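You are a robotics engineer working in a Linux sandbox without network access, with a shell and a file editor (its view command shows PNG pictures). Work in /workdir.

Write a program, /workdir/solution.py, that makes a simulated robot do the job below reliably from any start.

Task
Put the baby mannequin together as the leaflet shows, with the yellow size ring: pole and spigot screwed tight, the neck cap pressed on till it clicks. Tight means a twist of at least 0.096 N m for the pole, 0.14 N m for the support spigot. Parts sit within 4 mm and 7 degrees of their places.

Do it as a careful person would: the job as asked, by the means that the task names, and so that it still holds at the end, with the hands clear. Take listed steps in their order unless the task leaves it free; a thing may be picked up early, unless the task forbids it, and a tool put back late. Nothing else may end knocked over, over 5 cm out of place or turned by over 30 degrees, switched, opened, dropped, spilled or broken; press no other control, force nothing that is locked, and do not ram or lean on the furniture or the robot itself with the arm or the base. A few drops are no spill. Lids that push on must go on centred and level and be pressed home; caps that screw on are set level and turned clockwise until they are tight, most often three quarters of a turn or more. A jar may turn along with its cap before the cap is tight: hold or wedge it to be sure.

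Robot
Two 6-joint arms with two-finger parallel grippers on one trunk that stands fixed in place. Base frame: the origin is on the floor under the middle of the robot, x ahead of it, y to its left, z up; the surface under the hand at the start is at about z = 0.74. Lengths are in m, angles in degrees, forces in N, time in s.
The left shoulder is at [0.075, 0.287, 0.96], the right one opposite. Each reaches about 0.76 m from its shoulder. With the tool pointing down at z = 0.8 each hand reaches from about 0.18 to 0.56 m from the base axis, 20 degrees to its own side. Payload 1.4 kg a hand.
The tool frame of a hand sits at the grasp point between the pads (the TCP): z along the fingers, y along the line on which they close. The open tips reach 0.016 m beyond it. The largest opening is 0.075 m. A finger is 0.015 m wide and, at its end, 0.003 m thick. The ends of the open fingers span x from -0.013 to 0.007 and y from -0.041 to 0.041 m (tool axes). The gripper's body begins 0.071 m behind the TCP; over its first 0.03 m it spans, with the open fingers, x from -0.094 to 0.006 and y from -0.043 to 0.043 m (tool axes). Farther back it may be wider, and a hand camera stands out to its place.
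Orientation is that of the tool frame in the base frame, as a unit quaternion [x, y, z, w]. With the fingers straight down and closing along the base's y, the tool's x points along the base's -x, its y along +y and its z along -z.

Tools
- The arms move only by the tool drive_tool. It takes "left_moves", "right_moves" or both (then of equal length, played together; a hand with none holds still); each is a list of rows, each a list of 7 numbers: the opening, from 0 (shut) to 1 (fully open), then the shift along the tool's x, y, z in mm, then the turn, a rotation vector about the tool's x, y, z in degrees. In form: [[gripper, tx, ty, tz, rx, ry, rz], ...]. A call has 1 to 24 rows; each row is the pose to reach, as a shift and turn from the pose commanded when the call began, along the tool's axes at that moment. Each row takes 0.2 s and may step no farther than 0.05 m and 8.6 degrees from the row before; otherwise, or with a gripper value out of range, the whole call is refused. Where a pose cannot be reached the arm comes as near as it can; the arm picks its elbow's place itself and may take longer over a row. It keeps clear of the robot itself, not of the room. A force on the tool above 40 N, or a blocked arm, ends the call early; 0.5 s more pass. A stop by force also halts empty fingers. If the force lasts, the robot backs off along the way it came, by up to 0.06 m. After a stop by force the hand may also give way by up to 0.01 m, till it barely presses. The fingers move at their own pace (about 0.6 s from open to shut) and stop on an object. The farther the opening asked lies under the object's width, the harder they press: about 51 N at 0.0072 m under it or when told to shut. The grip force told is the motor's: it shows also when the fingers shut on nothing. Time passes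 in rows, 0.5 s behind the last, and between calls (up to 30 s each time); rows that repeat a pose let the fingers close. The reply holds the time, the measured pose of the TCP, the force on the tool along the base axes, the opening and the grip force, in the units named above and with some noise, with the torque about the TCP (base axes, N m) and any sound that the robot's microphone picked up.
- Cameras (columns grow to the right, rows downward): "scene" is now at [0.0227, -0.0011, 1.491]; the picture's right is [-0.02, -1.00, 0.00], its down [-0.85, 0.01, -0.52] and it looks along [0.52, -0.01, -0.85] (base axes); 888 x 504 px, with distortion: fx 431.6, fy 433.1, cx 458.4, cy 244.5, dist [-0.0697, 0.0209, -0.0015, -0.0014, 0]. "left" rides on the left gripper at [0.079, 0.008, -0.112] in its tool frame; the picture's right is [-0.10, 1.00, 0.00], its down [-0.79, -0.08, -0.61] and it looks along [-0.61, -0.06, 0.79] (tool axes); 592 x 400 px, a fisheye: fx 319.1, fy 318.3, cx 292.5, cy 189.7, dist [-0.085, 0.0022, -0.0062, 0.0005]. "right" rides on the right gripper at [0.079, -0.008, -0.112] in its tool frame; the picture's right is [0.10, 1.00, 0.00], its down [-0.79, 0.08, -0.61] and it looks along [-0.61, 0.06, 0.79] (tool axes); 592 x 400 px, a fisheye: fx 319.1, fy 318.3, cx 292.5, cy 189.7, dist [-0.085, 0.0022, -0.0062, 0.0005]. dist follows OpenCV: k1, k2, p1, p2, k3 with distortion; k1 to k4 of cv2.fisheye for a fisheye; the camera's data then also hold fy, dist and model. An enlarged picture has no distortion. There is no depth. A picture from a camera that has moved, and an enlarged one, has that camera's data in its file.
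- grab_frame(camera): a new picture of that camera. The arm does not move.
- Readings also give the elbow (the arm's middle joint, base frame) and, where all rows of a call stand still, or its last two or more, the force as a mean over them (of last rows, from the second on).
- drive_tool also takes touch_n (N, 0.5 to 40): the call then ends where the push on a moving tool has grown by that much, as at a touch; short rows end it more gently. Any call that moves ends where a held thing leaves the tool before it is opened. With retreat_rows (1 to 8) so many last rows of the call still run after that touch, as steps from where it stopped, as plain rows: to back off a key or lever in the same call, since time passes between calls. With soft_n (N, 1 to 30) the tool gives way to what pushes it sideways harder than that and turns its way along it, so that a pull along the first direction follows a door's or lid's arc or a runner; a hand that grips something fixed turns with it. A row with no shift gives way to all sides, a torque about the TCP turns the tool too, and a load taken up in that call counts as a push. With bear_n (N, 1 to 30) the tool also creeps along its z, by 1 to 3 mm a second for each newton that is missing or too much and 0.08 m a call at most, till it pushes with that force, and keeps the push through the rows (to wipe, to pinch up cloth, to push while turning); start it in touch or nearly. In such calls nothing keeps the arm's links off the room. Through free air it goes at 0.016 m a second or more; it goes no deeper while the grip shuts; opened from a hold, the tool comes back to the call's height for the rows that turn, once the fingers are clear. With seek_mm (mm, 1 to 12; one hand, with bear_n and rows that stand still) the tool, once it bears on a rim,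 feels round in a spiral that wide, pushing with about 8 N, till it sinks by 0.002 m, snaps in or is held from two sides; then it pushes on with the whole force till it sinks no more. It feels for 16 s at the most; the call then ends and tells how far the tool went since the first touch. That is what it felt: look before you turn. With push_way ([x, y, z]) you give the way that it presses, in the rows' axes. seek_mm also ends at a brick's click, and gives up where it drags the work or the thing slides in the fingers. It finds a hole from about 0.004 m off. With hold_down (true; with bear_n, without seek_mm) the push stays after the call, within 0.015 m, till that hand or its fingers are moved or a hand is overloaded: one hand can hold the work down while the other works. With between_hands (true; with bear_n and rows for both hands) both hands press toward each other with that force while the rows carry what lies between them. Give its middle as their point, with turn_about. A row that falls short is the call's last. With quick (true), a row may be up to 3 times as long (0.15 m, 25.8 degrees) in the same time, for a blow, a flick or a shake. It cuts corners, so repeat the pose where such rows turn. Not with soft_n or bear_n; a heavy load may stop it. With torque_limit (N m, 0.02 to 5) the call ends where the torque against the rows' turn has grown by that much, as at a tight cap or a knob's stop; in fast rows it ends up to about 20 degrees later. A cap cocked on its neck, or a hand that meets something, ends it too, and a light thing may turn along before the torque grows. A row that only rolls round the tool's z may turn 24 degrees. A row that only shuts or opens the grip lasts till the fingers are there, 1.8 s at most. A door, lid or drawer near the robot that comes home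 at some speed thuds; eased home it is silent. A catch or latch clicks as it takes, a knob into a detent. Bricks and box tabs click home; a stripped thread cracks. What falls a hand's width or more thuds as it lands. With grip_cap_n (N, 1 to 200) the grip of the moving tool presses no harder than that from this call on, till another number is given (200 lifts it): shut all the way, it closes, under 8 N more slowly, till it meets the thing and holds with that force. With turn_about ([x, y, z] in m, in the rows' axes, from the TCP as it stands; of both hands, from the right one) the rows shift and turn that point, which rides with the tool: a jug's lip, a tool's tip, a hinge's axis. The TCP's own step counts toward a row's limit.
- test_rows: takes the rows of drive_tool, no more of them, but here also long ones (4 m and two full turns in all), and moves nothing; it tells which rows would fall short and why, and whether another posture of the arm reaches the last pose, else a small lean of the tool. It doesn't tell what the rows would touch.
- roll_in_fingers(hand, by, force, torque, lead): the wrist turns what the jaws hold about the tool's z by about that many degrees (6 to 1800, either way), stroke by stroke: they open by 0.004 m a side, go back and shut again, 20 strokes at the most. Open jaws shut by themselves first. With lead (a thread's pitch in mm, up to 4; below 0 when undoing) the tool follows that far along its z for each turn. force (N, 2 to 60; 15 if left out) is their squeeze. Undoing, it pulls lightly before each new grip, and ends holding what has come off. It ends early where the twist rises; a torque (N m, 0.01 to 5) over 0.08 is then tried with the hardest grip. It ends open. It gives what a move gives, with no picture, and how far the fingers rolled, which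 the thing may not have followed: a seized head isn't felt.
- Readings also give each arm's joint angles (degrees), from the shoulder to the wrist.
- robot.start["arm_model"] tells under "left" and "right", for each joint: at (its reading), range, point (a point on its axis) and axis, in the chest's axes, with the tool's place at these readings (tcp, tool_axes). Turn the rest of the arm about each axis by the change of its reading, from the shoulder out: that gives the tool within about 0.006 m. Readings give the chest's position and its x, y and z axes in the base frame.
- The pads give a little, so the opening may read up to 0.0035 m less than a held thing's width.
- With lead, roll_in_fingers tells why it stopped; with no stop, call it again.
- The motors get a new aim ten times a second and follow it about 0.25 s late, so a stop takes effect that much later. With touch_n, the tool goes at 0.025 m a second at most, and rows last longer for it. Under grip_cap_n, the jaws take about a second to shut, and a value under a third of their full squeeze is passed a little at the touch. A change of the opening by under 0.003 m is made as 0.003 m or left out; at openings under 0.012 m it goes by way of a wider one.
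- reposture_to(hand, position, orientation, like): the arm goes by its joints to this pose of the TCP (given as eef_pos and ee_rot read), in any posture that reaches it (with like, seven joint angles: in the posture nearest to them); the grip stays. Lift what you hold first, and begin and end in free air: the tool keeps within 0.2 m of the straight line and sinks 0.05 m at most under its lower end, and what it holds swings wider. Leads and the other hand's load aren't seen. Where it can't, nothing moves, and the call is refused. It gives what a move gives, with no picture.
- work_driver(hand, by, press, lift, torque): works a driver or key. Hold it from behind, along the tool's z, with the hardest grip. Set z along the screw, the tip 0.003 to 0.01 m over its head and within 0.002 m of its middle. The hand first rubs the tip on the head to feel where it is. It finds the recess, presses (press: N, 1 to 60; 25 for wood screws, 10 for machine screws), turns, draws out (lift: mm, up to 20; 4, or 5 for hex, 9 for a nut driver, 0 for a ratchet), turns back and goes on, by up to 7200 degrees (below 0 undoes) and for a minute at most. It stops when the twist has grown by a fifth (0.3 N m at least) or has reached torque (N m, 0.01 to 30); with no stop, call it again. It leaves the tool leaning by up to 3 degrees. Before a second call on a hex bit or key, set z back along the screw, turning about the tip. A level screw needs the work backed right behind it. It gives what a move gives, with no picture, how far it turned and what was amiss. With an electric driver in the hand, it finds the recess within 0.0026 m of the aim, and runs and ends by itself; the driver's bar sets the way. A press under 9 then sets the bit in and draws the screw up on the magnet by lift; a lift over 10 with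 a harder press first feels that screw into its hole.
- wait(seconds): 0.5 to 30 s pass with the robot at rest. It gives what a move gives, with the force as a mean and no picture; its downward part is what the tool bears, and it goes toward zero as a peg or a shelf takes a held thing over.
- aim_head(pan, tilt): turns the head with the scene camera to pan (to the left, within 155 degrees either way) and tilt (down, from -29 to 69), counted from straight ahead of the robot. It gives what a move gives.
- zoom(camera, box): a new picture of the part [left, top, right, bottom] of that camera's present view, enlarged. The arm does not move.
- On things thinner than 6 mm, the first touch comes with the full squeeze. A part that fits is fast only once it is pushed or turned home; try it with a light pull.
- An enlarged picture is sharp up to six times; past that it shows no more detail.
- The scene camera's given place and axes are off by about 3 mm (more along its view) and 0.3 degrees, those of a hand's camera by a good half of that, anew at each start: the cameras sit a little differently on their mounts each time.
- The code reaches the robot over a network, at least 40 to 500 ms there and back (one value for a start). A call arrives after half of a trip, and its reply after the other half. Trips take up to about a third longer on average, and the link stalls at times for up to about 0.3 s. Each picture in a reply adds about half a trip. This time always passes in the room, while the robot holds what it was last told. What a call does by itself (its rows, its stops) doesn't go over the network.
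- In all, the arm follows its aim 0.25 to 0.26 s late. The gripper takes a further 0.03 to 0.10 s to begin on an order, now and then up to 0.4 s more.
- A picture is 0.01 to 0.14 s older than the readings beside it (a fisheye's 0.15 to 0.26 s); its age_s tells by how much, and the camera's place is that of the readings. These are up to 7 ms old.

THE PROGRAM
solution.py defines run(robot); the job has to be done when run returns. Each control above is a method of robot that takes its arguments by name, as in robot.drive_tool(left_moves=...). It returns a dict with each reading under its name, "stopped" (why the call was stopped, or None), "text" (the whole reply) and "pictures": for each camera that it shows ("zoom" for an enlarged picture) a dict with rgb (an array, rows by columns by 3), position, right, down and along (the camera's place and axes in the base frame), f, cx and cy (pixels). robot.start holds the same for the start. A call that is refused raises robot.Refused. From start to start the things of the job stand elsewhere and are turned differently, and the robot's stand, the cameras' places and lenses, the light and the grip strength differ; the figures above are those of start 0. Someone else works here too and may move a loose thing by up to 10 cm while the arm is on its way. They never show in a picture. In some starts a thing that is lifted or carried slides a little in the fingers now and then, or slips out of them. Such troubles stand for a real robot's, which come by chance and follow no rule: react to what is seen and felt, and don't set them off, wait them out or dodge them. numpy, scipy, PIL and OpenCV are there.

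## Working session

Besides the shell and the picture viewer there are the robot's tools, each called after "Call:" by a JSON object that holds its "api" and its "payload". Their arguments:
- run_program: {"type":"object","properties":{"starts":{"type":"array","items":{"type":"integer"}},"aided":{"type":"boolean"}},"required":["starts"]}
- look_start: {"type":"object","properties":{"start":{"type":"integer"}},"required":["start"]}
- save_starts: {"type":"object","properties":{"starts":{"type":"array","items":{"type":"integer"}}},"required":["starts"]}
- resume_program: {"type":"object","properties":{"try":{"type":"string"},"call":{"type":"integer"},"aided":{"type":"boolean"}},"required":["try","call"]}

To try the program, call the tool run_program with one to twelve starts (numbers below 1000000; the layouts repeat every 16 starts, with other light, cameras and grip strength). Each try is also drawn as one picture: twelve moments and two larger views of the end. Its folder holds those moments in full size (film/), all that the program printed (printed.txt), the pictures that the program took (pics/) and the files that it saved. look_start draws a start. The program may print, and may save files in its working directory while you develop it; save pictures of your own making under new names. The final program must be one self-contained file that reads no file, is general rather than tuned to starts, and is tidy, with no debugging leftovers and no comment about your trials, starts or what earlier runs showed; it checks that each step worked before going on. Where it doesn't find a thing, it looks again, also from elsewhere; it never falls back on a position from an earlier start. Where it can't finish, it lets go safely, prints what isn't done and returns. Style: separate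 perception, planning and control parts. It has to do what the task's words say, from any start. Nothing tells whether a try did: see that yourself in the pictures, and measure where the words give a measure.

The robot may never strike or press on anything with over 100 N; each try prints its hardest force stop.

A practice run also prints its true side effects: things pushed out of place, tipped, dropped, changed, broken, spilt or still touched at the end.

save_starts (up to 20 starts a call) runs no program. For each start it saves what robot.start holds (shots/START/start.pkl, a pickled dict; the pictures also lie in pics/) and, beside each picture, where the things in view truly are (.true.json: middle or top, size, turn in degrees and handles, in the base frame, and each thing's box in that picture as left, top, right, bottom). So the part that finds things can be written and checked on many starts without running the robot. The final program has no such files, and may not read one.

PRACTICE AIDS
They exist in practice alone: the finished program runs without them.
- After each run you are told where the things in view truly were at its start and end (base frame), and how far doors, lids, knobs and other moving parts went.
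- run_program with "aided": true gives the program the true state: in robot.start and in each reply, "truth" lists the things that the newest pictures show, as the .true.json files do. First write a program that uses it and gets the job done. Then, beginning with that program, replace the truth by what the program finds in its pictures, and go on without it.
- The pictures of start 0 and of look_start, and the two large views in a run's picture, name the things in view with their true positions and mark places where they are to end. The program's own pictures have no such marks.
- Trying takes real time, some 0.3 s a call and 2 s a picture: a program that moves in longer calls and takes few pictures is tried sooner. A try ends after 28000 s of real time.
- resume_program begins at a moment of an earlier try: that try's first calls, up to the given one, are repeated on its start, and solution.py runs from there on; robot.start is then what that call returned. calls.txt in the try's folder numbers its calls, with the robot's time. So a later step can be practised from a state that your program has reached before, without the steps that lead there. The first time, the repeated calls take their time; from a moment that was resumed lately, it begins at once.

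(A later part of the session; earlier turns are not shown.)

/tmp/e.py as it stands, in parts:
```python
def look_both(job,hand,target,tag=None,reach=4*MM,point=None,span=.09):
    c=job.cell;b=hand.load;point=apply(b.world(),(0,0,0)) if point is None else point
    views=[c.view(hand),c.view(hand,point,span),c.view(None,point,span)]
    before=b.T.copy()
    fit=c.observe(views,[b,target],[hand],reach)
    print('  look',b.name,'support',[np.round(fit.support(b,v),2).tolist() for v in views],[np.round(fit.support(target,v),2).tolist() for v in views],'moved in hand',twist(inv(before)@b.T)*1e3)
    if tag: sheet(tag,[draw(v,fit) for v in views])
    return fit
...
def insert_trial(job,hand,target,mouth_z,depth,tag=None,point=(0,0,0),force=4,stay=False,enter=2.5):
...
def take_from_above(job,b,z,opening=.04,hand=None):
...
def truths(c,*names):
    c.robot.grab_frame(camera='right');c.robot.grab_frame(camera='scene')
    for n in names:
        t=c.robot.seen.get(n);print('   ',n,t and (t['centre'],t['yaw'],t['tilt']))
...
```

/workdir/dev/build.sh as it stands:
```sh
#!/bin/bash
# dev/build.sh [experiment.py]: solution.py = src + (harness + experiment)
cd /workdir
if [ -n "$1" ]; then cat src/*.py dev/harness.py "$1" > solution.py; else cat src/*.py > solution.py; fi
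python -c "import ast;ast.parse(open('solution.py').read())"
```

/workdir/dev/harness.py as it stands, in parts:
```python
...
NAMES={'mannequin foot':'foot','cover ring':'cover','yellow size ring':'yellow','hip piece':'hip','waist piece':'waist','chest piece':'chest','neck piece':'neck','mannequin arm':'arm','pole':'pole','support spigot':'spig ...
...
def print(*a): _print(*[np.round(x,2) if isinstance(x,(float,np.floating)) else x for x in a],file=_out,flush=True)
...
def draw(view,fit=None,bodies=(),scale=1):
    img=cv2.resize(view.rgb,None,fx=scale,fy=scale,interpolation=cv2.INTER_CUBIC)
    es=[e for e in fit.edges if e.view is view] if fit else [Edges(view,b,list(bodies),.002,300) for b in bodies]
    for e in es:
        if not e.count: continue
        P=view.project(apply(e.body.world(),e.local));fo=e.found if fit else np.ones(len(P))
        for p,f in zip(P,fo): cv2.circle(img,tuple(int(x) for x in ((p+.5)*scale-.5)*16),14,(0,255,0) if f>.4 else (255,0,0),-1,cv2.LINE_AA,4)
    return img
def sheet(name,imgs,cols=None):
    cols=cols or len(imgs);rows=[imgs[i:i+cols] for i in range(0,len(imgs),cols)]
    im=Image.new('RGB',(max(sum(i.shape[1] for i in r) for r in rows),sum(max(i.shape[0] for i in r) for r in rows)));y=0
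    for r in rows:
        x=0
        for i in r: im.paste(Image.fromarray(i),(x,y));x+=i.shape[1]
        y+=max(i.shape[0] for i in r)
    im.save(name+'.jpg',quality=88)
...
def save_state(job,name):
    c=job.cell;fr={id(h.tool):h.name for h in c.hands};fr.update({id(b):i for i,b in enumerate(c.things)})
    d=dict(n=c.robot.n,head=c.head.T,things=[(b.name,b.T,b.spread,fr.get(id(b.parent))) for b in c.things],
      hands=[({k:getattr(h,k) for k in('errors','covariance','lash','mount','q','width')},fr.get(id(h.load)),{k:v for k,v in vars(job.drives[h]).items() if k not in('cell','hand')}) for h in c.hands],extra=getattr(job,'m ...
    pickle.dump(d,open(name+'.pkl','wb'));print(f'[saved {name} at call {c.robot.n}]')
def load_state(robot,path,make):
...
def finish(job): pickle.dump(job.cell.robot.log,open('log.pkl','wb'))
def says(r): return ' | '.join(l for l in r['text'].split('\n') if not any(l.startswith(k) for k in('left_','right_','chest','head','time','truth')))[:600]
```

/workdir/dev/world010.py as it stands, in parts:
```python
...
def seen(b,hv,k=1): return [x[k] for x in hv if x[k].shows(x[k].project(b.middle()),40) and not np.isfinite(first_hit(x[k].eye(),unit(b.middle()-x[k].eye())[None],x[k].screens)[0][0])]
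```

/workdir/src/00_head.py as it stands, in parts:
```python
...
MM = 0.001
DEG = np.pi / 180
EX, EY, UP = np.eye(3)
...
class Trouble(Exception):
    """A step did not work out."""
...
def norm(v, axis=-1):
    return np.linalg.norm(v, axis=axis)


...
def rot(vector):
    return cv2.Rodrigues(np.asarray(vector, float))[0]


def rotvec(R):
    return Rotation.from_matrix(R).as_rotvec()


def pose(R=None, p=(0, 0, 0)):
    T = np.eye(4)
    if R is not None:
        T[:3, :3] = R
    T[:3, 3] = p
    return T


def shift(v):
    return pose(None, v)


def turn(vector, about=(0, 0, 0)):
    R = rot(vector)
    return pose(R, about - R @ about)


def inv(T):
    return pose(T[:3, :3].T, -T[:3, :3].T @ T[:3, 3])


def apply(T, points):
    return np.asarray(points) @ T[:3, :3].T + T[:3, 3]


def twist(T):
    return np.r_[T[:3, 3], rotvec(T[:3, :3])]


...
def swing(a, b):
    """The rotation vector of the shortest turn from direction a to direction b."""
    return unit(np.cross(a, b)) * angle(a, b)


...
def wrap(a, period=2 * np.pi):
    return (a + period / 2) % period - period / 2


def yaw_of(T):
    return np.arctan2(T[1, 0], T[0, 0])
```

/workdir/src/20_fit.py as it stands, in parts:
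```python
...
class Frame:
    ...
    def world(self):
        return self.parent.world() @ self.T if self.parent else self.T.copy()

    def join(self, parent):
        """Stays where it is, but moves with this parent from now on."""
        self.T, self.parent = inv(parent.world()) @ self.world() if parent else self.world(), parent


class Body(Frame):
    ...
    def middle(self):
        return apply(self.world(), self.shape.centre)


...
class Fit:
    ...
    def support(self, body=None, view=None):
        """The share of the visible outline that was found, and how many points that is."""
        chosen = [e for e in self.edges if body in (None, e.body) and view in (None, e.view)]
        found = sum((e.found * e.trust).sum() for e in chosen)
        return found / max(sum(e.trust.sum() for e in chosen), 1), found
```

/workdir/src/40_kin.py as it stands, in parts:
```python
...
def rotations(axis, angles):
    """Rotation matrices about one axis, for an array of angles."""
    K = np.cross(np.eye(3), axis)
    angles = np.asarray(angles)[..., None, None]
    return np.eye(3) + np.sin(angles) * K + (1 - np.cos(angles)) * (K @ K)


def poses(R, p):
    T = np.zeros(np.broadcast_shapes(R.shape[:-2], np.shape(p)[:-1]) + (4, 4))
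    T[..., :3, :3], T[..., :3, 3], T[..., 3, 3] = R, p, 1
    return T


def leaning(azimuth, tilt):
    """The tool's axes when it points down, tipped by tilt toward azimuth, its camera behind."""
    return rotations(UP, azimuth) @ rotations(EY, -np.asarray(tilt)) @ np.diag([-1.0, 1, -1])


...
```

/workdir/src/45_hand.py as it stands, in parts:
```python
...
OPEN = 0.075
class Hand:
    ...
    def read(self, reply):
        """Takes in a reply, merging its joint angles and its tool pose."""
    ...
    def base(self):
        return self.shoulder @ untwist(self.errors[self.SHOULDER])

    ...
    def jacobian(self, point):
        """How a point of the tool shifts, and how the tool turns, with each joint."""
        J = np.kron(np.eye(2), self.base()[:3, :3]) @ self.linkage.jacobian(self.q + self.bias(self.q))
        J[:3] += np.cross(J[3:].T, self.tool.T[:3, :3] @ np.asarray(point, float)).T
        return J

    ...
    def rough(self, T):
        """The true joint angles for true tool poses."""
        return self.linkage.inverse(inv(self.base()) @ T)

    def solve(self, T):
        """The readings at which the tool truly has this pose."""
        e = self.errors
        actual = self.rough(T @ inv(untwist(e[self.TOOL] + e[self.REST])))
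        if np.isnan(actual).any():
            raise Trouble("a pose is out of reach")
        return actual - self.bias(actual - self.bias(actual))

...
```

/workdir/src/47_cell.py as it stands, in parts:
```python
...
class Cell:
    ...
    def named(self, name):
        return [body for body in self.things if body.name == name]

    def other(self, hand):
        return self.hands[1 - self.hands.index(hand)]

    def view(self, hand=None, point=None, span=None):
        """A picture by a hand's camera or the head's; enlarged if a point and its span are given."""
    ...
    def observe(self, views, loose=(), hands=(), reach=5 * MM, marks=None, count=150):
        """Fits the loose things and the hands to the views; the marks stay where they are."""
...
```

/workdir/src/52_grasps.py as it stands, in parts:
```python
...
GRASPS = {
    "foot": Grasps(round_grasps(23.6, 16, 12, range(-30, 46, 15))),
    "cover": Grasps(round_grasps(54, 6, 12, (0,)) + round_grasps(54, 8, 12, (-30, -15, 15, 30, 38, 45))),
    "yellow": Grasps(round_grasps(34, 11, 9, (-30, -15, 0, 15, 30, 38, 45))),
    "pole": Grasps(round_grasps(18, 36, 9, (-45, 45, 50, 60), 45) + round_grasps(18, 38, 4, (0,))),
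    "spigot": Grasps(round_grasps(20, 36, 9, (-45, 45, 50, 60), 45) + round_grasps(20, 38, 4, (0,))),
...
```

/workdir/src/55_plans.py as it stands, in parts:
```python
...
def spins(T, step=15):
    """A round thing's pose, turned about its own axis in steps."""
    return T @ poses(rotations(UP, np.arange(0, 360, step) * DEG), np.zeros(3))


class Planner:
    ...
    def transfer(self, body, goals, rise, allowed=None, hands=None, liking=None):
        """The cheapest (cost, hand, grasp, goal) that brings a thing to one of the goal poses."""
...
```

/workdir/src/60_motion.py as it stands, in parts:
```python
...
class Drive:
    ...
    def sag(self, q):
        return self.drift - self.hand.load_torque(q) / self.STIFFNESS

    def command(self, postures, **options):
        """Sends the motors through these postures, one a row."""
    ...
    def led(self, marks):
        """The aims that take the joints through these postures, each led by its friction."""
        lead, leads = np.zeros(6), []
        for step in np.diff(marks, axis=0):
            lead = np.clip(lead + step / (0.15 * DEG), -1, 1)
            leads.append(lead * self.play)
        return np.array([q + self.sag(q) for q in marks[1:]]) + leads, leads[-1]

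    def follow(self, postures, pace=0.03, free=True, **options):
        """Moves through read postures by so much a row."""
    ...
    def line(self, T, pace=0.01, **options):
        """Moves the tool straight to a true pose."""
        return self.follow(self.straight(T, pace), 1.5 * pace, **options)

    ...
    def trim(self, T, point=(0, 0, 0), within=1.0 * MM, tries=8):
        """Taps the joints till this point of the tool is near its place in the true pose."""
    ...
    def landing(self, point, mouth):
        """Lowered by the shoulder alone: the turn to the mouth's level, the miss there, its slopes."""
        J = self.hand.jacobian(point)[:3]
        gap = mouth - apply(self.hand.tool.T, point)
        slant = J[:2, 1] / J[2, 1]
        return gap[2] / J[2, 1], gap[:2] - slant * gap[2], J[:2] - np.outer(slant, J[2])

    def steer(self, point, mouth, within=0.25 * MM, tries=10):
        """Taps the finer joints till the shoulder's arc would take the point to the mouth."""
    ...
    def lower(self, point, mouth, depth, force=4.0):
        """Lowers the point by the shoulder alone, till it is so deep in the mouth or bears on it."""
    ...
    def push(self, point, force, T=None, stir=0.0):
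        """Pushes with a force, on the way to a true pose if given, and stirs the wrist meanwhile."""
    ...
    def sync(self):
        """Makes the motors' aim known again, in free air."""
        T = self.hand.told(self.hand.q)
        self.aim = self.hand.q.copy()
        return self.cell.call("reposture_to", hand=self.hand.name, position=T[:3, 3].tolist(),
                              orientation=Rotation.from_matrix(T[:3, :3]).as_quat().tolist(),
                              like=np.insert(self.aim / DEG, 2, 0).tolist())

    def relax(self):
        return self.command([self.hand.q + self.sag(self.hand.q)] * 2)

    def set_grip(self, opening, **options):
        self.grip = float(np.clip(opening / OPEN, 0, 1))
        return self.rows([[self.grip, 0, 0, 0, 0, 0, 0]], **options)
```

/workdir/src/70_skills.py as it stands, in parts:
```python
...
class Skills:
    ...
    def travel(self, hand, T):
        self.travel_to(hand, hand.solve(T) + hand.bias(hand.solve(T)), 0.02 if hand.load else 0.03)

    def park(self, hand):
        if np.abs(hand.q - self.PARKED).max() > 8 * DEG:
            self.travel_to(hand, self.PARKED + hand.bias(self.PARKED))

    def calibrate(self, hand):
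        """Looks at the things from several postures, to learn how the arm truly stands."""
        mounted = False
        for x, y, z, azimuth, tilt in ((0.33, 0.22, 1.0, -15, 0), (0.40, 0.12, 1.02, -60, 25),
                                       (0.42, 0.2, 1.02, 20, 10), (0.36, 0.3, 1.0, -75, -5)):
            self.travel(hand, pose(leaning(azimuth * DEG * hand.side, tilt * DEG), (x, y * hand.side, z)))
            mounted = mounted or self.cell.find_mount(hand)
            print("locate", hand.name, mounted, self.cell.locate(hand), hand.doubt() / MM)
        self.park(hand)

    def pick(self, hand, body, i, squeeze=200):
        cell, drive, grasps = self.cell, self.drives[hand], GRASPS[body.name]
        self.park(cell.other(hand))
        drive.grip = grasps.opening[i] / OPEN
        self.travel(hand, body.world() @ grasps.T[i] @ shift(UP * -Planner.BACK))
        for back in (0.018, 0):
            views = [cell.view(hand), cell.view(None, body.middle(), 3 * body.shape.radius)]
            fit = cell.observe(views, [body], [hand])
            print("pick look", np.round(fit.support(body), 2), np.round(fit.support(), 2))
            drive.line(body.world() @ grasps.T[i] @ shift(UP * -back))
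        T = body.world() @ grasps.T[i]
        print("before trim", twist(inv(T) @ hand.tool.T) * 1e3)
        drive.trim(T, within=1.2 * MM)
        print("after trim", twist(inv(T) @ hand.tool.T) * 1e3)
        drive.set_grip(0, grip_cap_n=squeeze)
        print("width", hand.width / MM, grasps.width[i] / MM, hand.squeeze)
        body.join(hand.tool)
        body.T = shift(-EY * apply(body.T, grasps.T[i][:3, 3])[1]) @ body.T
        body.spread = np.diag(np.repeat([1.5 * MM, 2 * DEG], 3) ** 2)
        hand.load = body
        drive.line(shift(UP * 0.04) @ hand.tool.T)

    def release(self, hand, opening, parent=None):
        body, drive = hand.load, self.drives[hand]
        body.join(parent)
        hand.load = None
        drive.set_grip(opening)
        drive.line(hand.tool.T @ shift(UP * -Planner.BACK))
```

```bash
cd /workdir && cat $(ls -d runs/* | tail -1)/out.txt
```

```text
pick look [ 0.69 40.19] [  0.71 205.8 ]
pick look [ 0.69 36.91] [  0.72 185.96]
before trim [ 0.3   1.2  -2.93 -0.86  2.1  -2.47]
after trim [ 0.61  1.08 -1.66  4.3   6.5  -6.02]
width 17.0 18.0 50.9
  look pole support [[0.77, 22.03], [0.78, 14.01], [0.0, 0.0]] [[0.62, 37.83], [0.51, 19.48], [0.8, 15.94]] moved in hand [ 0.85  0.11 -0.92 -5.12  8.74 -1.82]
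trial False 36 hover [-3.36  1.53  3.33] miss [3.01 4.17] taps 10 miss [ 0.44 -0.85] taps 1 miss [ 0.31 -0.25] taps 8 miss [ 0.03 -0.13] at [ 1.75 -0.71  4.23] lowered3 [ 0.63  0.57 -1.24] seen [ 0.64  0.07 -0.25] STIRRED [ 0.78 -0.04 -0.6 ] seen [ 0.61 -0.36 -0.14]
trial True 32 hover [-3.61 -0.37  4.27] miss [-0.03  3.94] taps 9 miss [-0.54  0.02] taps 5 miss [-0.74 -0.31] taps 2 miss [-0.43  0.2 ] at [ 1.5  -1.26  4.03] lowered2 [-0.4   0.05 -3.97] seen [-1.34  2.28 -4.2 ] pushed [-1.87  0.24 -6.5 ] seen [-0.94  0.1  -5.97]
left margins [-19  -8   2  13  23  26  25  23  22  20  19  18  17  16  16  16  17  18  19  20  22  23  25  27  24  14   4  -7 -18 -28 -39 -50 -63 -51 -40 -30] best az -80.0
right margins [-17 -28 -39 -50 -61 -52 -41 -30 -19  -8   2  13  23  26  24  23  21  19  18  17  16  15  15  15  15  16  17  19  20  22  23  25  24  14   4  -7] best az 0.0
before trim [ 0.2   0.15 -3.79 -2.38  0.4   0.56]
after [-0.39 -0.17  0.32  4.05  8.3   1.  ]
    foot ([0.407, 0.007, 0.756], 80.0, 0)
    pole ([0.407, 0.007, 0.8], -11.0, 0)
[saved pole_axial at call 353]
452.6 fingers rolled: 83.0 | strokes: 4 | stopped: the arm has no room for the strokes the arm has no room for the strokes [ 46.8   50.3   77.29  52.2   92.48 -99.22] [413.94   9.71 783.96] 0.02
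    foot ([0.407, 0.007, 0.756], 80.0, 0)
    pole ([0.407, 0.007, 0.8], -34.0, 0)
517.7 fingers rolled: 61.0 | strokes: 2 None [  46.11   48.52   80.18   50.08   90.77 -104.97] [414.44   9.13 784.78] 0.07
    foot ([0.409, 0.007, 0.756], 80.0, 0)
    pole ([0.409, 0.007, 0.8], -78.0, 0)
619.3 fingers rolled: 23.0 | strokes: 4 | stopped: the twist at the wrist rose to the torque asked for the twist at the wrist rose to the torque asked for [ 43.13  48.48  81.09  45.18  92.02 -63.86] [416.96  37.32 781.71] 0.07
    foot ([0.407, 0.003, 0.756], 77.0, 0)
    pole ([0.407, 0.003, 0.8], -122.0, 0)
696.8 fingers rolled: 36.0 | strokes: 2 | stopped: the twist at the wrist rose to the torque asked for the twist at the wrist rose to the torque asked for [ 41.59  51.71  73.28  50.17  87.59 -39.34] [410.35  26.38 787.93] 0.07
    foot ([0.41, 0.005, 0.756], 77.0, 0)
    pole ([0.41, 0.005, 0.8], -153.0, 0)
```

```bash
cd /workdir && export OMP_NUM_THREADS=1 OPENBLAS_NUM_THREADS=1
cat >> exp/e1.py <<'E'
def tr(c,*names): return ' '.join(f"{n} {c.robot.seen[n]['centre']} {c.robot.seen[n]['yaw']} t{c.robot.seen[n]['tilt']}" for n in names)
def arc(job,hand,T0,axis,a0,a1,force,**opt):
    d=job.drives[hand];qs=[hand.solve(turn(UP*a,axis)@T0) for a in np.linspace(a0,a1,int(abs(a1-a0)/(7*DEG))+2)]
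    aims,lead=d.led(np.array(qs));aims=[a+hand.linkage.jacobian(q)[:3].T@(-force*UP)/d.STIFFNESS for a,q in zip(aims,qs[1:])]
    r=d.command([*aims,aims[-1]],**opt);return r,(qs[-1]-hand.q)/DEG
def screw_trial(job,hand,b,z,strokes,span=160,squeeze=30,force=4,opening=.04,names=('foot','pole'),pieces=4,**opt):
    c=job.cell;d=job.drives[hand];foot=c.named('foot')[0];mid=yaw_of(hand.tool.T)+np.pi;height=apply(b.world(),(0,0,z*MM))[2]
    for k in range(strokes):
        axis=foot.world()[:3,3].copy();axis[2]=height;T=pose(leaning(mid+span/2*DEG,0),axis)
        now=wrap(yaw_of(hand.tool.T)+np.pi-mid);Tn=pose(leaning(mid+now,0),axis)
        d.follow([hand.solve(turn(UP*a,axis)@Tn) for a in np.linspace(0,span/2*DEG-now,20)],.04)
        fit=c.observe([c.view(hand)],[foot],[hand],3*MM,marks=c.things);axis=foot.world()[:3,3].copy();axis[2]=height;T=pose(leaning(mid+span/2*DEG,0),axis)
        e0=twist(inv(T)@hand.tool.T)*1e3;d.trim(pose(T[:3,:3],[*axis[:2],hand.tool.T[2,3]]),within=1.2*MM,tries=3);e1=twist(inv(T)@hand.tool.T)*1e3
        d.set_grip(0,grip_cap_n=squeeze);T0=hand.tool.T.copy();print(f'stroke {k} arrive {e0[:3]} trim {e1[:3]} shut {twist(inv(T)@T0)[:3]*1e3} w {hand.width/MM:.1f} sq {hand.squeeze}',tr(c,*names))
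        for j in range(pieces):
            r,lag=arc(job,hand,T0,axis,-span*DEG*j/pieces,-span*DEG*(j+1)/pieces,force,**opt)
            print('    lag',lag,'F',hand.force,'tz',r[hand.name+'_torque'][2],'off',(hand.tool.T[:3,3]-T0[:3,3])/MM,tr(c,*names),r['stopped'] or '',says(r))
            if r['stopped']: break
        d.relax();d.set_grip(opening)
E
cat exp/e1.py > /tmp/e.py; cat >> /tmp/e.py <<'E'
def run(robot):
    job=load_state(robot,'/workdir/runs/016_start0/cover_done.pkl',Skills);c=job.cell
    try:
        foot=c.named('foot')[0];b=c.named('pole')[0];cov=c.named('cover')[0];cov.T=shift(UP*10*MM)
        seat=foot.world()@shift(UP*33*MM)
        cost,hand,i,goal=job.planner.transfer(b,spins(seat),0.04)
        job.pick(hand,b,i)
        job.travel(hand,shift(UP*.03)@goal@inv(b.T));look_both(job,hand,foot)
        for k in range(5):
            if insert_trial(job,hand,foot,33,5,stay=True,enter=2.5): break
        job.drives[hand].relax();job.release(hand,.04,foot);b.T=shift(UP*27*MM)
        hand=take_from_above(job,b,42);d=job.drives[hand];truths(c,'foot','pole');save_state(job,'pole_axial')
        screw_trial(job,hand,b,42,11,pieces=2)
    finally: finish(job)
E
dev/build.sh /tmp/e.py
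```

```text
(no output)
```

Call:
{"api": "resume_program", "payload": {"try": "016_start0", "call": 242, "aided": true}}

```text
start 0: the program ran to its end; ended at 623 s after 173 calls; force stops 0; side effects: none; picture: runs/020_start0/film.png
truly, at the start (base frame, m): mannequin foot middle [0.409, 0.007, 0.756], turned 81.0 degrees; cover ring middle [0.497, -0.16, 0.746], turned -68.0 degrees; yellow size ring middle [0.408, -0.484, 0.749], turned 152.0 degrees; hip piece middle [0.462, 0.229, 0.807], turned -91.0 degrees; waist piece middle [0.61, 0.21, 0.787], turned 86.0 degrees; chest piece middle [0.45, 0.413, 0.809], turned 167.0 degrees; neck piece middle [0.362, -0.368, 0.761], turned 148.0 degrees; mannequin arm middle [0.601, -0.433, 0.763], turned 52.0 degrees; mannequin arm middle [0.546, 0.045, 0.762], turned -38.0 degrees; pole middle [0.419, -0.164, 0.749], turned -9.0 degrees; support spigot middle [0.61, -0.113, 0.752], turned 59.0 degrees; neck cap middle [0.511, -0.36, 0.753], turned -85.0 degrees; peg board middle [0.36, -0.222, 0.752], turned -83.0 degrees; blue size ring middle [0.472, -0.29, 0.749], turned -90.0 degrees; arm holder middle [0.63, -0.234, 0.817], turned -88.0 degrees
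truly, at the end (base frame, m): mannequin foot middle [0.408, 0.007, 0.756], turned 80.0 degrees; cover ring middle [0.408, 0.008, 0.756], turned 163.0 degrees; yellow size ring middle [0.408, -0.484, 0.749], turned 152.0 degrees; hip piece middle [0.462, 0.229, 0.807], turned -91.0 degrees; waist piece middle [0.61, 0.21, 0.787], turned 86.0 degrees; chest piece middle [0.45, 0.413, 0.809], turned 167.0 degrees; neck piece middle [0.362, -0.368, 0.761], turned 148.0 degrees; mannequin arm middle [0.601, -0.433, 0.763], turned 52.0 degrees; mannequin arm middle [0.546, 0.045, 0.762], turned -38.0 degrees; pole middle [0.408, 0.007, 0.795], turned -10.0 degrees; support spigot middle [0.61, -0.113, 0.752], turned 59.0 degrees; neck cap middle [0.511, -0.36, 0.753], turned -85.0 degrees; peg board middle [0.36, -0.222, 0.752], turned -83.0 degrees; blue size ring middle [0.472, -0.29, 0.749], turned -90.0 degrees; arm holder middle [0.63, -0.234, 0.817], turned -88.0 degrees
```

```bash
cd /workdir && grep -v margins $(ls -d runs/* | tail -1)/out.txt | tail -n +7
```

```text
trial True 32 hover [-3.45  0.86  3.27] miss [-0.18  4.51] taps 6 miss [ 0.23 -0.55] taps 3 miss [ 0.32 -0.2 ] taps 8 miss [-0.18 -0.24] at [ 1.22 -0.6   2.32] lowered1 [-0.33 -0.38 -3.46] seen [-1.35  2.39 -3.98] pushed [-0.17  1.98 -6.81] seen [-0.77  0.39 -5.93]
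before trim [-0.2  -1.68 -1.77  1.89 -0.14  5.05]
after [ 2.15  0.57  1.61 -0.85  1.8  -3.58]
    foot ([0.408, 0.007, 0.756], 81.0, 0)
    pole ([0.408, 0.007, 0.8], -12.0, 0)
[saved pole_axial at call 317]
stroke 0 arrive [2.79 2.12 5.91] trim [1.36 0.7  6.08] shut [-1.23 -1.34  3.95] w 17.3 sq 28.7 foot [0.408, 0.007, 0.756] 81.0 t0 pole [0.408, 0.007, 0.8] -12.0 t0
    lag [-0.06 -0.01  0.08  0.62  0.33 -0.26] F [ 3.3 -2.8  5.5] tz 0.09 off [-1.85 -2.32 -1.67] foot [0.408, 0.007, 0.756] 81.0 t0 pole [0.408, 0.007, 0.8] -91.0 t0  left joints allow a turn about the tool's z of: [80.0, -160.0]
    lag [ 0.12 -0.19  0.05  0.6   0.81 -0.53] F [ 3.5 -2.   2.4] tz 0.07 off [-2.51  0.07 -1.58] foot [0.408, 0.007, 0.756] 81.0 t0 pole [0.408, 0.007, 0.8] -171.0 t0  left joints allow a turn about the tool's z of: [0.0, -240.0]
stroke 1 arrive [1.9  1.91 4.04] trim [-0.31 -0.24  4.9 ] shut [0.73 0.36 6.14] w 17.3 sq 30.0 foot [0.408, 0.007, 0.756] 81.0 t0 pole [0.408, 0.007, 0.8] -171.0 t0
    lag [-0.08  0.09 -0.25  0.74  0.53 -0.26] F [ 3.6 -3.5  4.3] tz 0.04 off [ 0.34 -1.62 -1.27] foot [0.408, 0.007, 0.756] 81.0 t0 pole [0.408, 0.007, 0.799] 110.0 t0  left joints allow a turn about the tool's z of: [80.0, -160.0]
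    lag [ 0.22  0.03 -0.32  0.6   0.58 -0.21] F [ 4.4 -3.4  2.1] tz 0.08 off [ 1.89 -0.55 -1.34] foot [0.408, 0.007, 0.756] 81.0 t0 pole [0.408, 0.007, 0.799] 30.0 t0  left joints allow a turn about the tool's z of: [0.0, -240.0]
stroke 2 arrive [1.13 0.49 1.29] trim [ 0.67 -0.    1.64] shut [0.76 0.05 1.59] w 17.3 sq 28.9 foot [0.408, 0.007, 0.756] 81.0 t0 pole [0.408, 0.007, 0.799] 29.0 t0
    lag [-0.19 -0.01  0.03  0.43  0.12 -0.66] F [ 3.7 -4.   3.7] tz 0.06 off [ 0.17 -1.42 -0.75] foot [0.408, 0.007, 0.756] 81.0 t0 pole [0.408, 0.007, 0.799] -50.0 t0  left joints allow a turn about the tool's z of: [80.0, -160.0]
    lag [ 0.18  0.14 -0.45  0.85  0.67 -0.07] F [ 2.8 -2.3  2.3] tz 0.06 off [ 2.22 -0.47 -0.99] foot [0.408, 0.007, 0.756] 81.0 t0 pole [0.408, 0.007, 0.798] -131.0 t0  left joints allow a turn about the tool's z of: [0.0, -240.0]
stroke 3 arrive [2.27 1.36 3.47] trim [ 0.12 -0.76  3.25] shut [-0.11 -0.9   3.01] w 17.3 sq 29.3 foot [0.408, 0.007, 0.756] 81.0 t0 pole [0.408, 0.007, 0.798] -131.0 t0
    lag [-0.03  0.22 -0.24  0.97  0.66 -0.36] F [ 3.7 -3.9  3. ] tz 0.03 off [-0.33 -2.29 -0.43] foot [0.408, 0.007, 0.756] 81.0 t0 pole [0.408, 0.007, 0.798] 149.0 t0  left joints allow a turn about the tool's z of: [80.0, -160.0]
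    lag [ 0.1   0.06 -0.15  0.64  0.86 -0.7 ] F [ 2.1 -0.6  3.2] tz 0.06 off [-0.7  -0.27 -0.63] foot [0.408, 0.007, 0.756] 81.0 t0 pole [0.408, 0.007, 0.798] 69.0 t0  left joints allow a turn about the tool's z of: [0.0, -240.0]
stroke 4 arrive [ 1.43 -0.75  1.92] trim [ 1.18 -0.03  3.31] shut [ 1.07 -0.21  3.34] w 17.3 sq 28.9 foot [0.408, 0.007, 0.756] 81.0 t0 pole [0.408, 0.007, 0.798] 69.0 t0
    lag [-0.08 -0.13  0.22  0.2   0.06 -0.53] F [ 3.4 -2.2  3.1] tz 0.06 off [ 0.63 -0.49 -0.74] foot [0.408, 0.007, 0.756] 81.0 t0 pole [0.408, 0.007, 0.798] -11.0 t0  left joints allow a turn about the tool's z of: [80.0, -160.0]
    lag [ 0.14 -0.07 -0.1   0.58  0.42 -0.63] F [ 2.  -1.6  2.7] tz 0.09 off [ 3.08  0.35 -0.99] foot [0.408, 0.007, 0.756] 80.0 t0 pole [0.408, 0.007, 0.797] -91.0 t0  left joints allow a turn about the tool's z of: [0.0, -240.0]
stroke 5 arrive [0.74 0.47 0.68] trim [0.74 0.47 0.68] shut [0.68 0.46 0.75] w 17.3 sq 29.0 foot [0.408, 0.007, 0.756] 80.0 t0 pole [0.408, 0.007, 0.797] -91.0 t0
    lag [-0.16  0.16 -0.29  0.71  0.22 -0.37] F [ 2.2 -3.1  3.4] tz 0.06 off [ 0.47 -1.25 -0.48] foot [0.408, 0.007, 0.756] 80.0 t0 pole [0.408, 0.007, 0.797] -171.0 t0  left joints allow a turn about the tool's z of: [80.0, -160.0]
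    lag [ 0.19  0.02 -0.23  0.5   0.26 -0.4 ] F [ 3.1 -2.7  1.6] tz 0.08 off [ 2.38 -0.27 -0.84] foot [0.408, 0.007, 0.756] 80.0 t0 pole [0.408, 0.007, 0.797] 109.0 t0  left joints allow a turn about the tool's z of: [0.0, -240.0]
stroke 6 arrive [0.18 0.41 1.08] trim [0.18 0.41 1.08] shut [0.01 0.67 1.23] w 17.0 sq 28.7 foot [0.408, 0.007, 0.756] 80.0 t0 pole [0.408, 0.007, 0.797] 109.0 t0
    lag [-0.2   0.19 -0.37  0.8   0.12 -0.4 ] F [ 1.4 -2.2  1.1] tz 0.05 off [-0.06 -2.21 -0.52] foot [0.408, 0.007, 0.756] 80.0 t0 pole [0.408, 0.007, 0.796] 29.0 t0  left joints allow a turn about the tool's z of: [80.0, -160.0]
    lag [ 0.21  0.02 -0.09  0.28  0.13 -0.25] F [ 2.6 -3.   2.7] tz 0.06 off [ 1.5  -0.53 -0.24] foot [0.408, 0.007, 0.756] 80.0 t0 pole [0.408, 0.007, 0.796] -50.0 t0  left joints allow a turn about the tool's z of: [0.0, -240.0]
stroke 7 arrive [ 1.01 -0.08  1.01] trim [ 1.01 -0.08  1.01] shut [1.46 0.15 1.39] w 17.3 sq 28.4 foot [0.408, 0.007, 0.756] 80.0 t0 pole [0.408, 0.007, 0.796] -50.0 t0
    lag [-0.09  0.03 -0.04  0.58  0.15 -0.4 ] F [ 2.8 -2.5  3.7] tz 0.08 off [ 1.21 -0.42 -0.53] foot [0.408, 0.007, 0.756] 80.0 t0 pole [0.408, 0.007, 0.796] -130.0 t0  left joints allow a turn about the tool's z of: [80.0, -160.0]
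    lag [ 0.2   0.01 -0.15  0.38  0.45  0.07] F [ 2.  -3.4  2. ] tz 0.05 off [ 3.92  0.41 -0.57] foot [0.408, 0.007, 0.756] 80.0 t0 pole [0.408, 0.007, 0.796] 150.0 t0  left joints allow a turn about the tool's z of: [0.0, -240.0]
stroke 8 arrive [0.91 0.69 1.95] trim [0.91 0.69 1.95] shut [0.7  0.31 1.9 ] w 17.3 sq 29.3 foot [0.408, 0.007, 0.756] 80.0 t0 pole [0.408, 0.007, 0.796] 150.0 t0
    lag [-0.09 -0.    0.03  0.37  0.12 -0.44] F [ 1.3 -1.7  3.2] tz 0.05 off [ 0.42 -0.98 -0.46] foot [0.408, 0.007, 0.756] 80.0 t0 pole [0.408, 0.007, 0.795] 71.0 t0  left joints allow a turn about the tool's z of: [80.0, -160.0]
    lag [ 0.11  0.15 -0.44  0.76  0.24 -0.84] F [ 2.4 -3.7  1.5] tz 0.24 off [ 2.19  0.07 -0.64] foot [0.408, 0.007, 0.756] 80.0 t0 pole [0.408, 0.007, 0.795] -5.0 t0  left joints allow a turn about the tool's z of: [0.0, -240.0]
stroke 9 arrive [0.33 1.21 0.91] trim [0.71 0.74 1.25] shut [0.52 0.79 1.13] w 17.3 sq 29.3 foot [0.408, 0.007, 0.756] 80.0 t0 pole [0.408, 0.007, 0.795] -5.0 t0
    lag [-0.1  -0.28  0.16  0.51  0.15 -1.42] F [ 2.5 -2.7  3.5] tz 0.18 off [ 0.62 -2.12 -1.39] foot [0.408, 0.007, 0.756] 80.0 t0 pole [0.408, 0.007, 0.795] -10.0 t0  left joints allow a turn about the tool's z of: [80.0, -160.0]
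    lag [ 0.19 -0.31  0.06  0.3   0.36 -0.75] F [ 1.1 -2.4  1.9] tz 0.19 off [ 1.83 -0.41 -2.91] foot [0.408, 0.007, 0.756] 80.0 t0 pole [0.408, 0.007, 0.795] -10.0 t0  left joints allow a turn about the tool's z of: [0.0, -240.0]
stroke 10 arrive [-0.01  0.23 -0.28] trim [-0.01  0.23 -0.28] shut [-0.26 -0.07 -0.25] w 17.3 sq 29.6 foot [0.408, 0.007, 0.756] 80.0 t0 pole [0.408, 0.007, 0.795] -10.0 t0
    lag [ 0.01 -0.17 -0.04  0.64  0.48 -1.38] F [ 0.9 -2.2  1.6] tz 0.22 off [-0.24 -1.4  -1.76] foot [0.408, 0.007, 0.756] 80.0 t0 pole [0.408, 0.007, 0.795] -10.0 t0  left joints allow a turn about the tool's z of: [80.0, -160.0]
    lag [ 0.08 -0.25 -0.14  0.61  0.29 -0.95] F [ 2.  -2.7  1.6] tz 0.16 off [-0.33  0.05 -2.97] foot [0.408, 0.007, 0.756] 80.0 t0 pole [0.408, 0.007, 0.795] -10.0 t0  left joints allow a turn about the tool's z of: [0.0, -240.0]
```

```bash
cd /workdir && export OMP_NUM_THREADS=1 OPENBLAS_NUM_THREADS=1
cat > src/53_joints.py <<'E'

# ======================================================================================
# Planning: how the parts go together
# ======================================================================================

class Joint:
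    """A part goes straight down onto its host: heights in mm, in the host's frame.

    mouth is where the two first meet, lip the height of that spot on the part, seat the height
    of the part's origin when it is home, and bite how deep it must be to count as entered.
    """

    def __init__(self, host, mouth, seat, bite, within, lip=0.0, ways=0, force=4.0, aside=0.0):
        self.host, self.ways, self.force = host, ways, force
        self.bite, self.within = bite * MM, within * MM
        self.lip = np.array([0, 0, lip]) * MM
        self.seat = shift(np.array([aside, 0, seat]) * MM)
        self.travel = (mouth - seat - lip) * MM

    def seats(self):
        """Every pose, in the host's frame, in which the part is home."""
        return poses(rotations(UP, np.arange(0, 360, 180 if self.ways else 15) * DEG), np.zeros(3)) @ self.seat


JOINTS = {
    "cover": Joint("foot", 22, 10, 2.5, 0.3),
    "pole": Joint("foot", 33, 27, 3, 0.35, force=2.5),
    "yellow": Joint("pole", 55, 0, 2.5, 0.25, force=2),
    "spigot": Joint("pole", 66, 60, 3, 0.35, force=2.5),
    "hip": Joint("spigot", 54, -42, 7, 0.8, lip=62),
    "waist": Joint("hip", 134.3, 110.3, 7, 0.8, ways=2),
    "chest": Joint("waist", 94.3, 70.3, 7, 0.8, ways=2),
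    "arm": Joint("chest", 85, 54, 3, 0.3, ways=2, aside=76.3, force=2),
    "neck": Joint("chest", 137, 115.3, 6.5, 0.7),
    "cap": Joint("neck", 43, 34, 2.5, 0.4),
}
E
python - <<'E'
s=open('src/70_skills.py').read()
s=s.replace('print("locate"','note("locate"').replace('print("pick look"','note("pick look"').replace('print("width"','note("width"')
s=s.replace('        print("before trim", twist(inv(T) @ hand.tool.T) * 1e3)\n','').replace('print("after trim"','note("after trim"')
s+='''
    def look_at_work(self, hand, host, reach):
        """Fits the held part, its host and the hand to the hand's pictures."""
        cell, body = self.cell, hand.load
        point = apply(body.world(), JOINTS[body.name].lip)
        views = [cell.view(hand), cell.view(hand, point, max(0.08, 2 * body.shape.radius))]
        if reach > 3 * MM:
            views.append(cell.view(None, point, 3 * body.shape.radius + 0.06))
        before = body.T.copy()
        fit = cell.observe(views, [body, cell.named("foot")[0]], [hand], reach)
        note("  look", [np.round(fit.support(b, v), 2).tolist() for b in (body, host) for v in views], "in hand", twist(inv(before) @ body.T) * 1e3)
        picture("work_" + body.name, views, fit)
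        return fit

    def insert(self, hand, host, seat):
        """Brings the held part down onto its host, till it is at this pose in the host's frame."""
        body, drive = hand.load, self.drives[hand]
        joint = JOINTS[body.name]

        def home():
            T = host.world() @ seat
            if joint.ways:
                return T
            return pose(rot(swing(body.world()[:3, 2], T[:3, 2])) @ body.world()[:3, :3], T[:3, 3])

        def lip():
            return apply(body.T, joint.lip)

        def mouth():
            return apply(home(), joint.lip) + UP * joint.travel

        def gap():
            return apply(hand.tool.T, lip()) - mouth()

        self.look_at_work(hand, host, 5 * MM)
        for attempt in range(6):
            drive.line(shift(UP * (joint.travel + 7 * MM)) @ home() @ inv(body.T))
            for _ in range(4):
                self.look_at_work(hand, host, 2.5 * MM)
                miss = drive.landing(lip(), mouth())[1]
                note("  at", gap() / MM, "miss", miss / MM, "askew", rotvec(home()[:3, :3] @ body.world()[:3, :3].T) / DEG, self.cell.robot.n)
                if norm(miss) < 1.2 * joint.within:
                    break
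                drive.steer(lip(), mouth(), joint.within)
            entered = drive.lower(lip(), mouth(), joint.bite)
            note("  lowered", entered, gap() / MM, hand.force, truth(self.cell, body))
            if not entered:
                drive.push(lip(), -2.5 * UP, None, 3.0)
                entered = gap()[2] < -joint.bite
                note("  stirred", entered, gap() / MM, hand.force, truth(self.cell, body))
            if entered:
                break
            drive.line(shift(UP * (0.014 - gap()[2])) @ hand.tool.T, 0.004, free=False)
        else:
            raise Trouble(f"the {body.name} does not go on")
        drive.push(lip(), -joint.force * UP, home() @ inv(body.T))
        note("  pushed", gap() / MM, "of", joint.travel / MM, hand.force, truth(self.cell, body))
        drive.relax()

    def stroke(self, hand, axis, angles, force, **options):
        """Turns the tool about an upright axis through these angles, bearing down meanwhile."""
        drive, T = self.drives[hand], hand.tool.T
        postures = np.array([hand.solve(turn(UP * a, axis) @ T) for a in angles])
        bearing = [hand.linkage.jacobian(q)[2] * -force / drive.STIFFNESS for q in postures[1:]]
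        aims = drive.led(postures)[0] + bearing
        return drive.command([*aims, aims[-1]], **options)[hand.name + "_torque"][2]

    def screw(self, body, height, needed):
        cell, foot = self.cell, self.cell.named("foot")[0]
        hand, first, last = self.planner.strokes(apply(body.world(), (0, 0, height)))
        note("screw with", hand.name, first / DEG, last / DEG)
        drive, opening, level = self.drives[hand], 0.042, apply(body.world(), (0, 0, height))[2]

        def tool(azimuth, rise=0.0):
            return pose(leaning(azimuth, 0), (*foot.world()[:2, 3], level + rise))

        self.park(cell.other(hand))
        drive.grip = opening / OPEN
        self.travel(hand, tool(first, 0.05))
        cell.observe([cell.view(hand), cell.view(hand, body.middle(), 0.1)], [foot], [hand], 4 * MM)
        drive.line(tool(first))
        free = []
        for count in range(14):
            cell.observe([cell.view(hand)], [foot], [hand], 3 * MM)
            drive.trim(tool(first, hand.tool.T[2, 3] - level), within=1.5 * MM, tries=3)
            drive.set_grip(0, grip_cap_n=200)
            twists = []
            for _ in range(4):
                angles = np.linspace(0, (last - first) / 4, int((first - last) / (28 * DEG)) + 2)
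                twists.append(self.stroke(hand, foot.world()[:3, 3], angles, 4.0))
                if free and twists[-1] - np.median(free) > 0.1 and len(twists) > 1 and twists[-2] - np.median(free) > 0.1:
                    break
            note("  stroke", count, np.array(twists), hand.width / MM, hand.squeeze, truth(cell, body), truth(cell, foot))
            tight = len(free) and min(twists[-2:]) - np.median(free) > 0.1
            free += twists
            drive.relax()
            drive.set_grip(opening)
            if tight:
                break
            now = first + wrap(yaw_of(hand.tool.T) + np.pi - first + np.pi - 0.3) - np.pi + 0.3
            drive.follow([hand.solve(tool(a)) for a in np.linspace(now, first, 20)], 0.04)
        drive.line(shift(UP * 0.045) @ hand.tool.T)

    def mount(self, body, seats=None):
        joint = JOINTS[body.name]
        host = self.cell.named(joint.host)[0]
        seats = joint.seats() if seats is None else seats
        rise = joint.travel + (0.085 if body.name == "hip" else 0.02)
        cost, hand, i, goal = self.planner.transfer(body, host.world() @ seats, rise)
        note("mount", body.name, cost, hand and hand.name, i, goal is not None and (goal @ GRASPS[body.name].T[i])[:3, 2])
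        seat = inv(host.world()) @ goal
        self.pick(hand, body, i)
        self.travel(hand, shift(UP * rise) @ goal @ inv(body.T))
        self.insert(hand, host, seat)
        if body.name == "cap":
            for force in (10, 20, 28):
                reply = self.drives[hand].push(apply(body.T, joint.lip), -force * UP)
                note("  press", force, hand.force, says(reply), truth(self.cell, body))
            self.drives[hand].relax()
        self.release(hand, GRASPS[body.name].opening[i], host)
        note("  released", truth(self.cell, body), truth(self.cell, self.cell.named("foot")[0]))
        body.T = pose(rot(UP * yaw_of(body.T if not joint.ways else seat)), seat[:3, 3])
'''
open('src/70_skills.py','w').write(s)
s=open('src/55_plans.py').read()
s+='''
    def strokes(self, point):
        """The hand and the first and last azimuth of the widest turn about an upright axis."""
        best = (0, None, 0, 0)
        for hand in self.cell.hands:
            radial = point - hand.base()[:3, 3]
            azimuths = np.arctan2(radial[1], radial[0]) + np.arange(-120, 121, 5) * DEG
            tools = poses(leaning(azimuths, 0 * azimuths), point)
            margin = np.minimum(*(hand.margin(hand.rough(shift(UP * up) @ tools)) for up in (0, 0.05)))
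            edges = np.flatnonzero(np.diff(np.r_[0, margin > 7 * DEG, 0])).reshape(-1, 2)
            for a, b in edges:
                worth = (b - a) + np.median(margin[a:b]) / DEG / 4
                best = max(best, (worth, hand, azimuths[b - 1], azimuths[a]), key=lambda b: b[0])
        return best[1:]
'''
open('src/55_plans.py','w').write(s)
s=open('dev/harness.py').read()
s+='''def note(*a): print(*a)
_pn={}
def picture(tag,views,fit=None,bodies=()):
    _pn[tag]=_pn.get(tag,0)+1;sheet(f'{tag}_{_pn[tag]}',[draw(v,fit,bodies) for v in views])
def truth(cell,b):
    ts=[t for t in cell.robot.truth or [] if NAMES.get(t['name'])==b.name]
    if not ts: return f'<{b.name} ?>'
    t=min(ts,key=lambda t:norm(t['centre']-b.middle()))
    return f"<{b.name} {np.round(np.array(t['centre'])*1e3).astype(int)} y{t['yaw']:.0f} t{t['tilt']} err {np.round((b.middle()-t['centre'])/MM,1)}>"
'''
open('dev/harness.py','w').write(s)
E
cat exp/e1.py > /tmp/e.py; cat >> /tmp/e.py <<'E'
def run(robot):
    job=load_state(robot,'/workdir/runs/020_start0/pole_axial.pkl',Skills);c=job.cell;c.robot.n=415
    try:
        N=lambda n:c.named(n)[0];foot=N('foot');N('pole').T=shift(UP*22*MM);h=c.hands[0];d=job.drives[h];d.aim=h.q+d.sag(h.q)
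        d.line(shift(UP*.05)@h.tool.T);d.sync();c.view();print(truth(c,N('pole')))
        job.mount(N('yellow'))
        job.mount(N('spigot'));job.screw(N('spigot'),38*MM,.14);N('spigot').T=shift(UP*55*MM);save_state(job,'spigot')
        job.mount(N('hip'),np.array([inv(N('spigot').world())@pose(rot(UP*a),apply(N('spigot').world(),(0,0,-.042))) for a in (np.pi/2,-np.pi/2)]))
        for n in ('waist','chest'): job.mount(N(n))
        save_state(job,'chest')
        for n in ('neck','cap'): job.mount(N(n))
    finally: finish(job)
E
dev/build.sh /tmp/e.py
```

```text
(no output)
```

Call:
{"api": "resume_program", "payload": {"try": "020_start0", "call": 415, "aided": true}}

```text
start 0: the program crashed; ended at 819 s after 143 calls; force stops 0; side effects: wj yellow ring is still touched; picture: runs/021_start0/film.png
truly, at the start (base frame, m): mannequin foot middle [0.409, 0.007, 0.756], turned 81.0 degrees; cover ring middle [0.497, -0.16, 0.746], turned -68.0 degrees; yellow size ring middle [0.408, -0.484, 0.749], turned 152.0 degrees; hip piece middle [0.462, 0.229, 0.807], turned -91.0 degrees; waist piece middle [0.61, 0.21, 0.787], turned 86.0 degrees; chest piece middle [0.45, 0.413, 0.809], turned 167.0 degrees; neck piece middle [0.362, -0.368, 0.761], turned 148.0 degrees; mannequin arm middle [0.601, -0.433, 0.763], turned 52.0 degrees; mannequin arm middle [0.546, 0.045, 0.762], turned -38.0 degrees; pole middle [0.419, -0.164, 0.749], turned -9.0 degrees; support spigot middle [0.61, -0.113, 0.752], turned 59.0 degrees; neck cap middle [0.511, -0.36, 0.753], turned -85.0 degrees; peg board middle [0.36, -0.222, 0.752], turned -83.0 degrees; blue size ring middle [0.472, -0.29, 0.749], turned -90.0 degrees; arm holder middle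 [0.63, -0.234, 0.817], turned -88.0 degrees
truly, at the end (base frame, m): mannequin foot middle [0.407, 0.008, 0.756], turned 80.0 degrees; cover ring middle [0.408, 0.008, 0.756], turned 163.0 degrees; yellow size ring middle [0.407, 0.008, 0.834], turned -165.0 degrees; hip piece middle [0.462, 0.229, 0.807], turned -91.0 degrees; waist piece middle [0.61, 0.21, 0.787], turned 86.0 degrees; chest piece middle [0.45, 0.413, 0.809], turned 167.0 degrees; neck piece middle [0.362, -0.368, 0.761], turned 148.0 degrees; mannequin arm middle [0.601, -0.433, 0.763], turned 52.0 degrees; mannequin arm middle [0.546, 0.045, 0.762], turned -38.0 degrees; pole middle [0.407, 0.008, 0.795], turned -7.0 degrees; support spigot middle [0.61, -0.113, 0.752], turned 59.0 degrees; peg board middle [0.36, -0.222, 0.752], turned -83.0 degrees; arm holder middle [0.63, -0.234, 0.817], turned -88.0 degrees
Traceback (most recent call last):
  File "solution.py", line 1705, in run
    job.mount(N('yellow'))
    ~~~~~~~~~^^^^^^^^^^^^^
  File "solution.py", line 1505, in mount
    self.insert(hand, host, seat)
    ~~~~~~~~~~~^^^^^^^^^^^^^^^^^^
  File "solution.py", line 1446, in insert
    raise Trouble(f"the {body.name} does not go on")
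<run_path>.Trouble: the yellow does not go on
```

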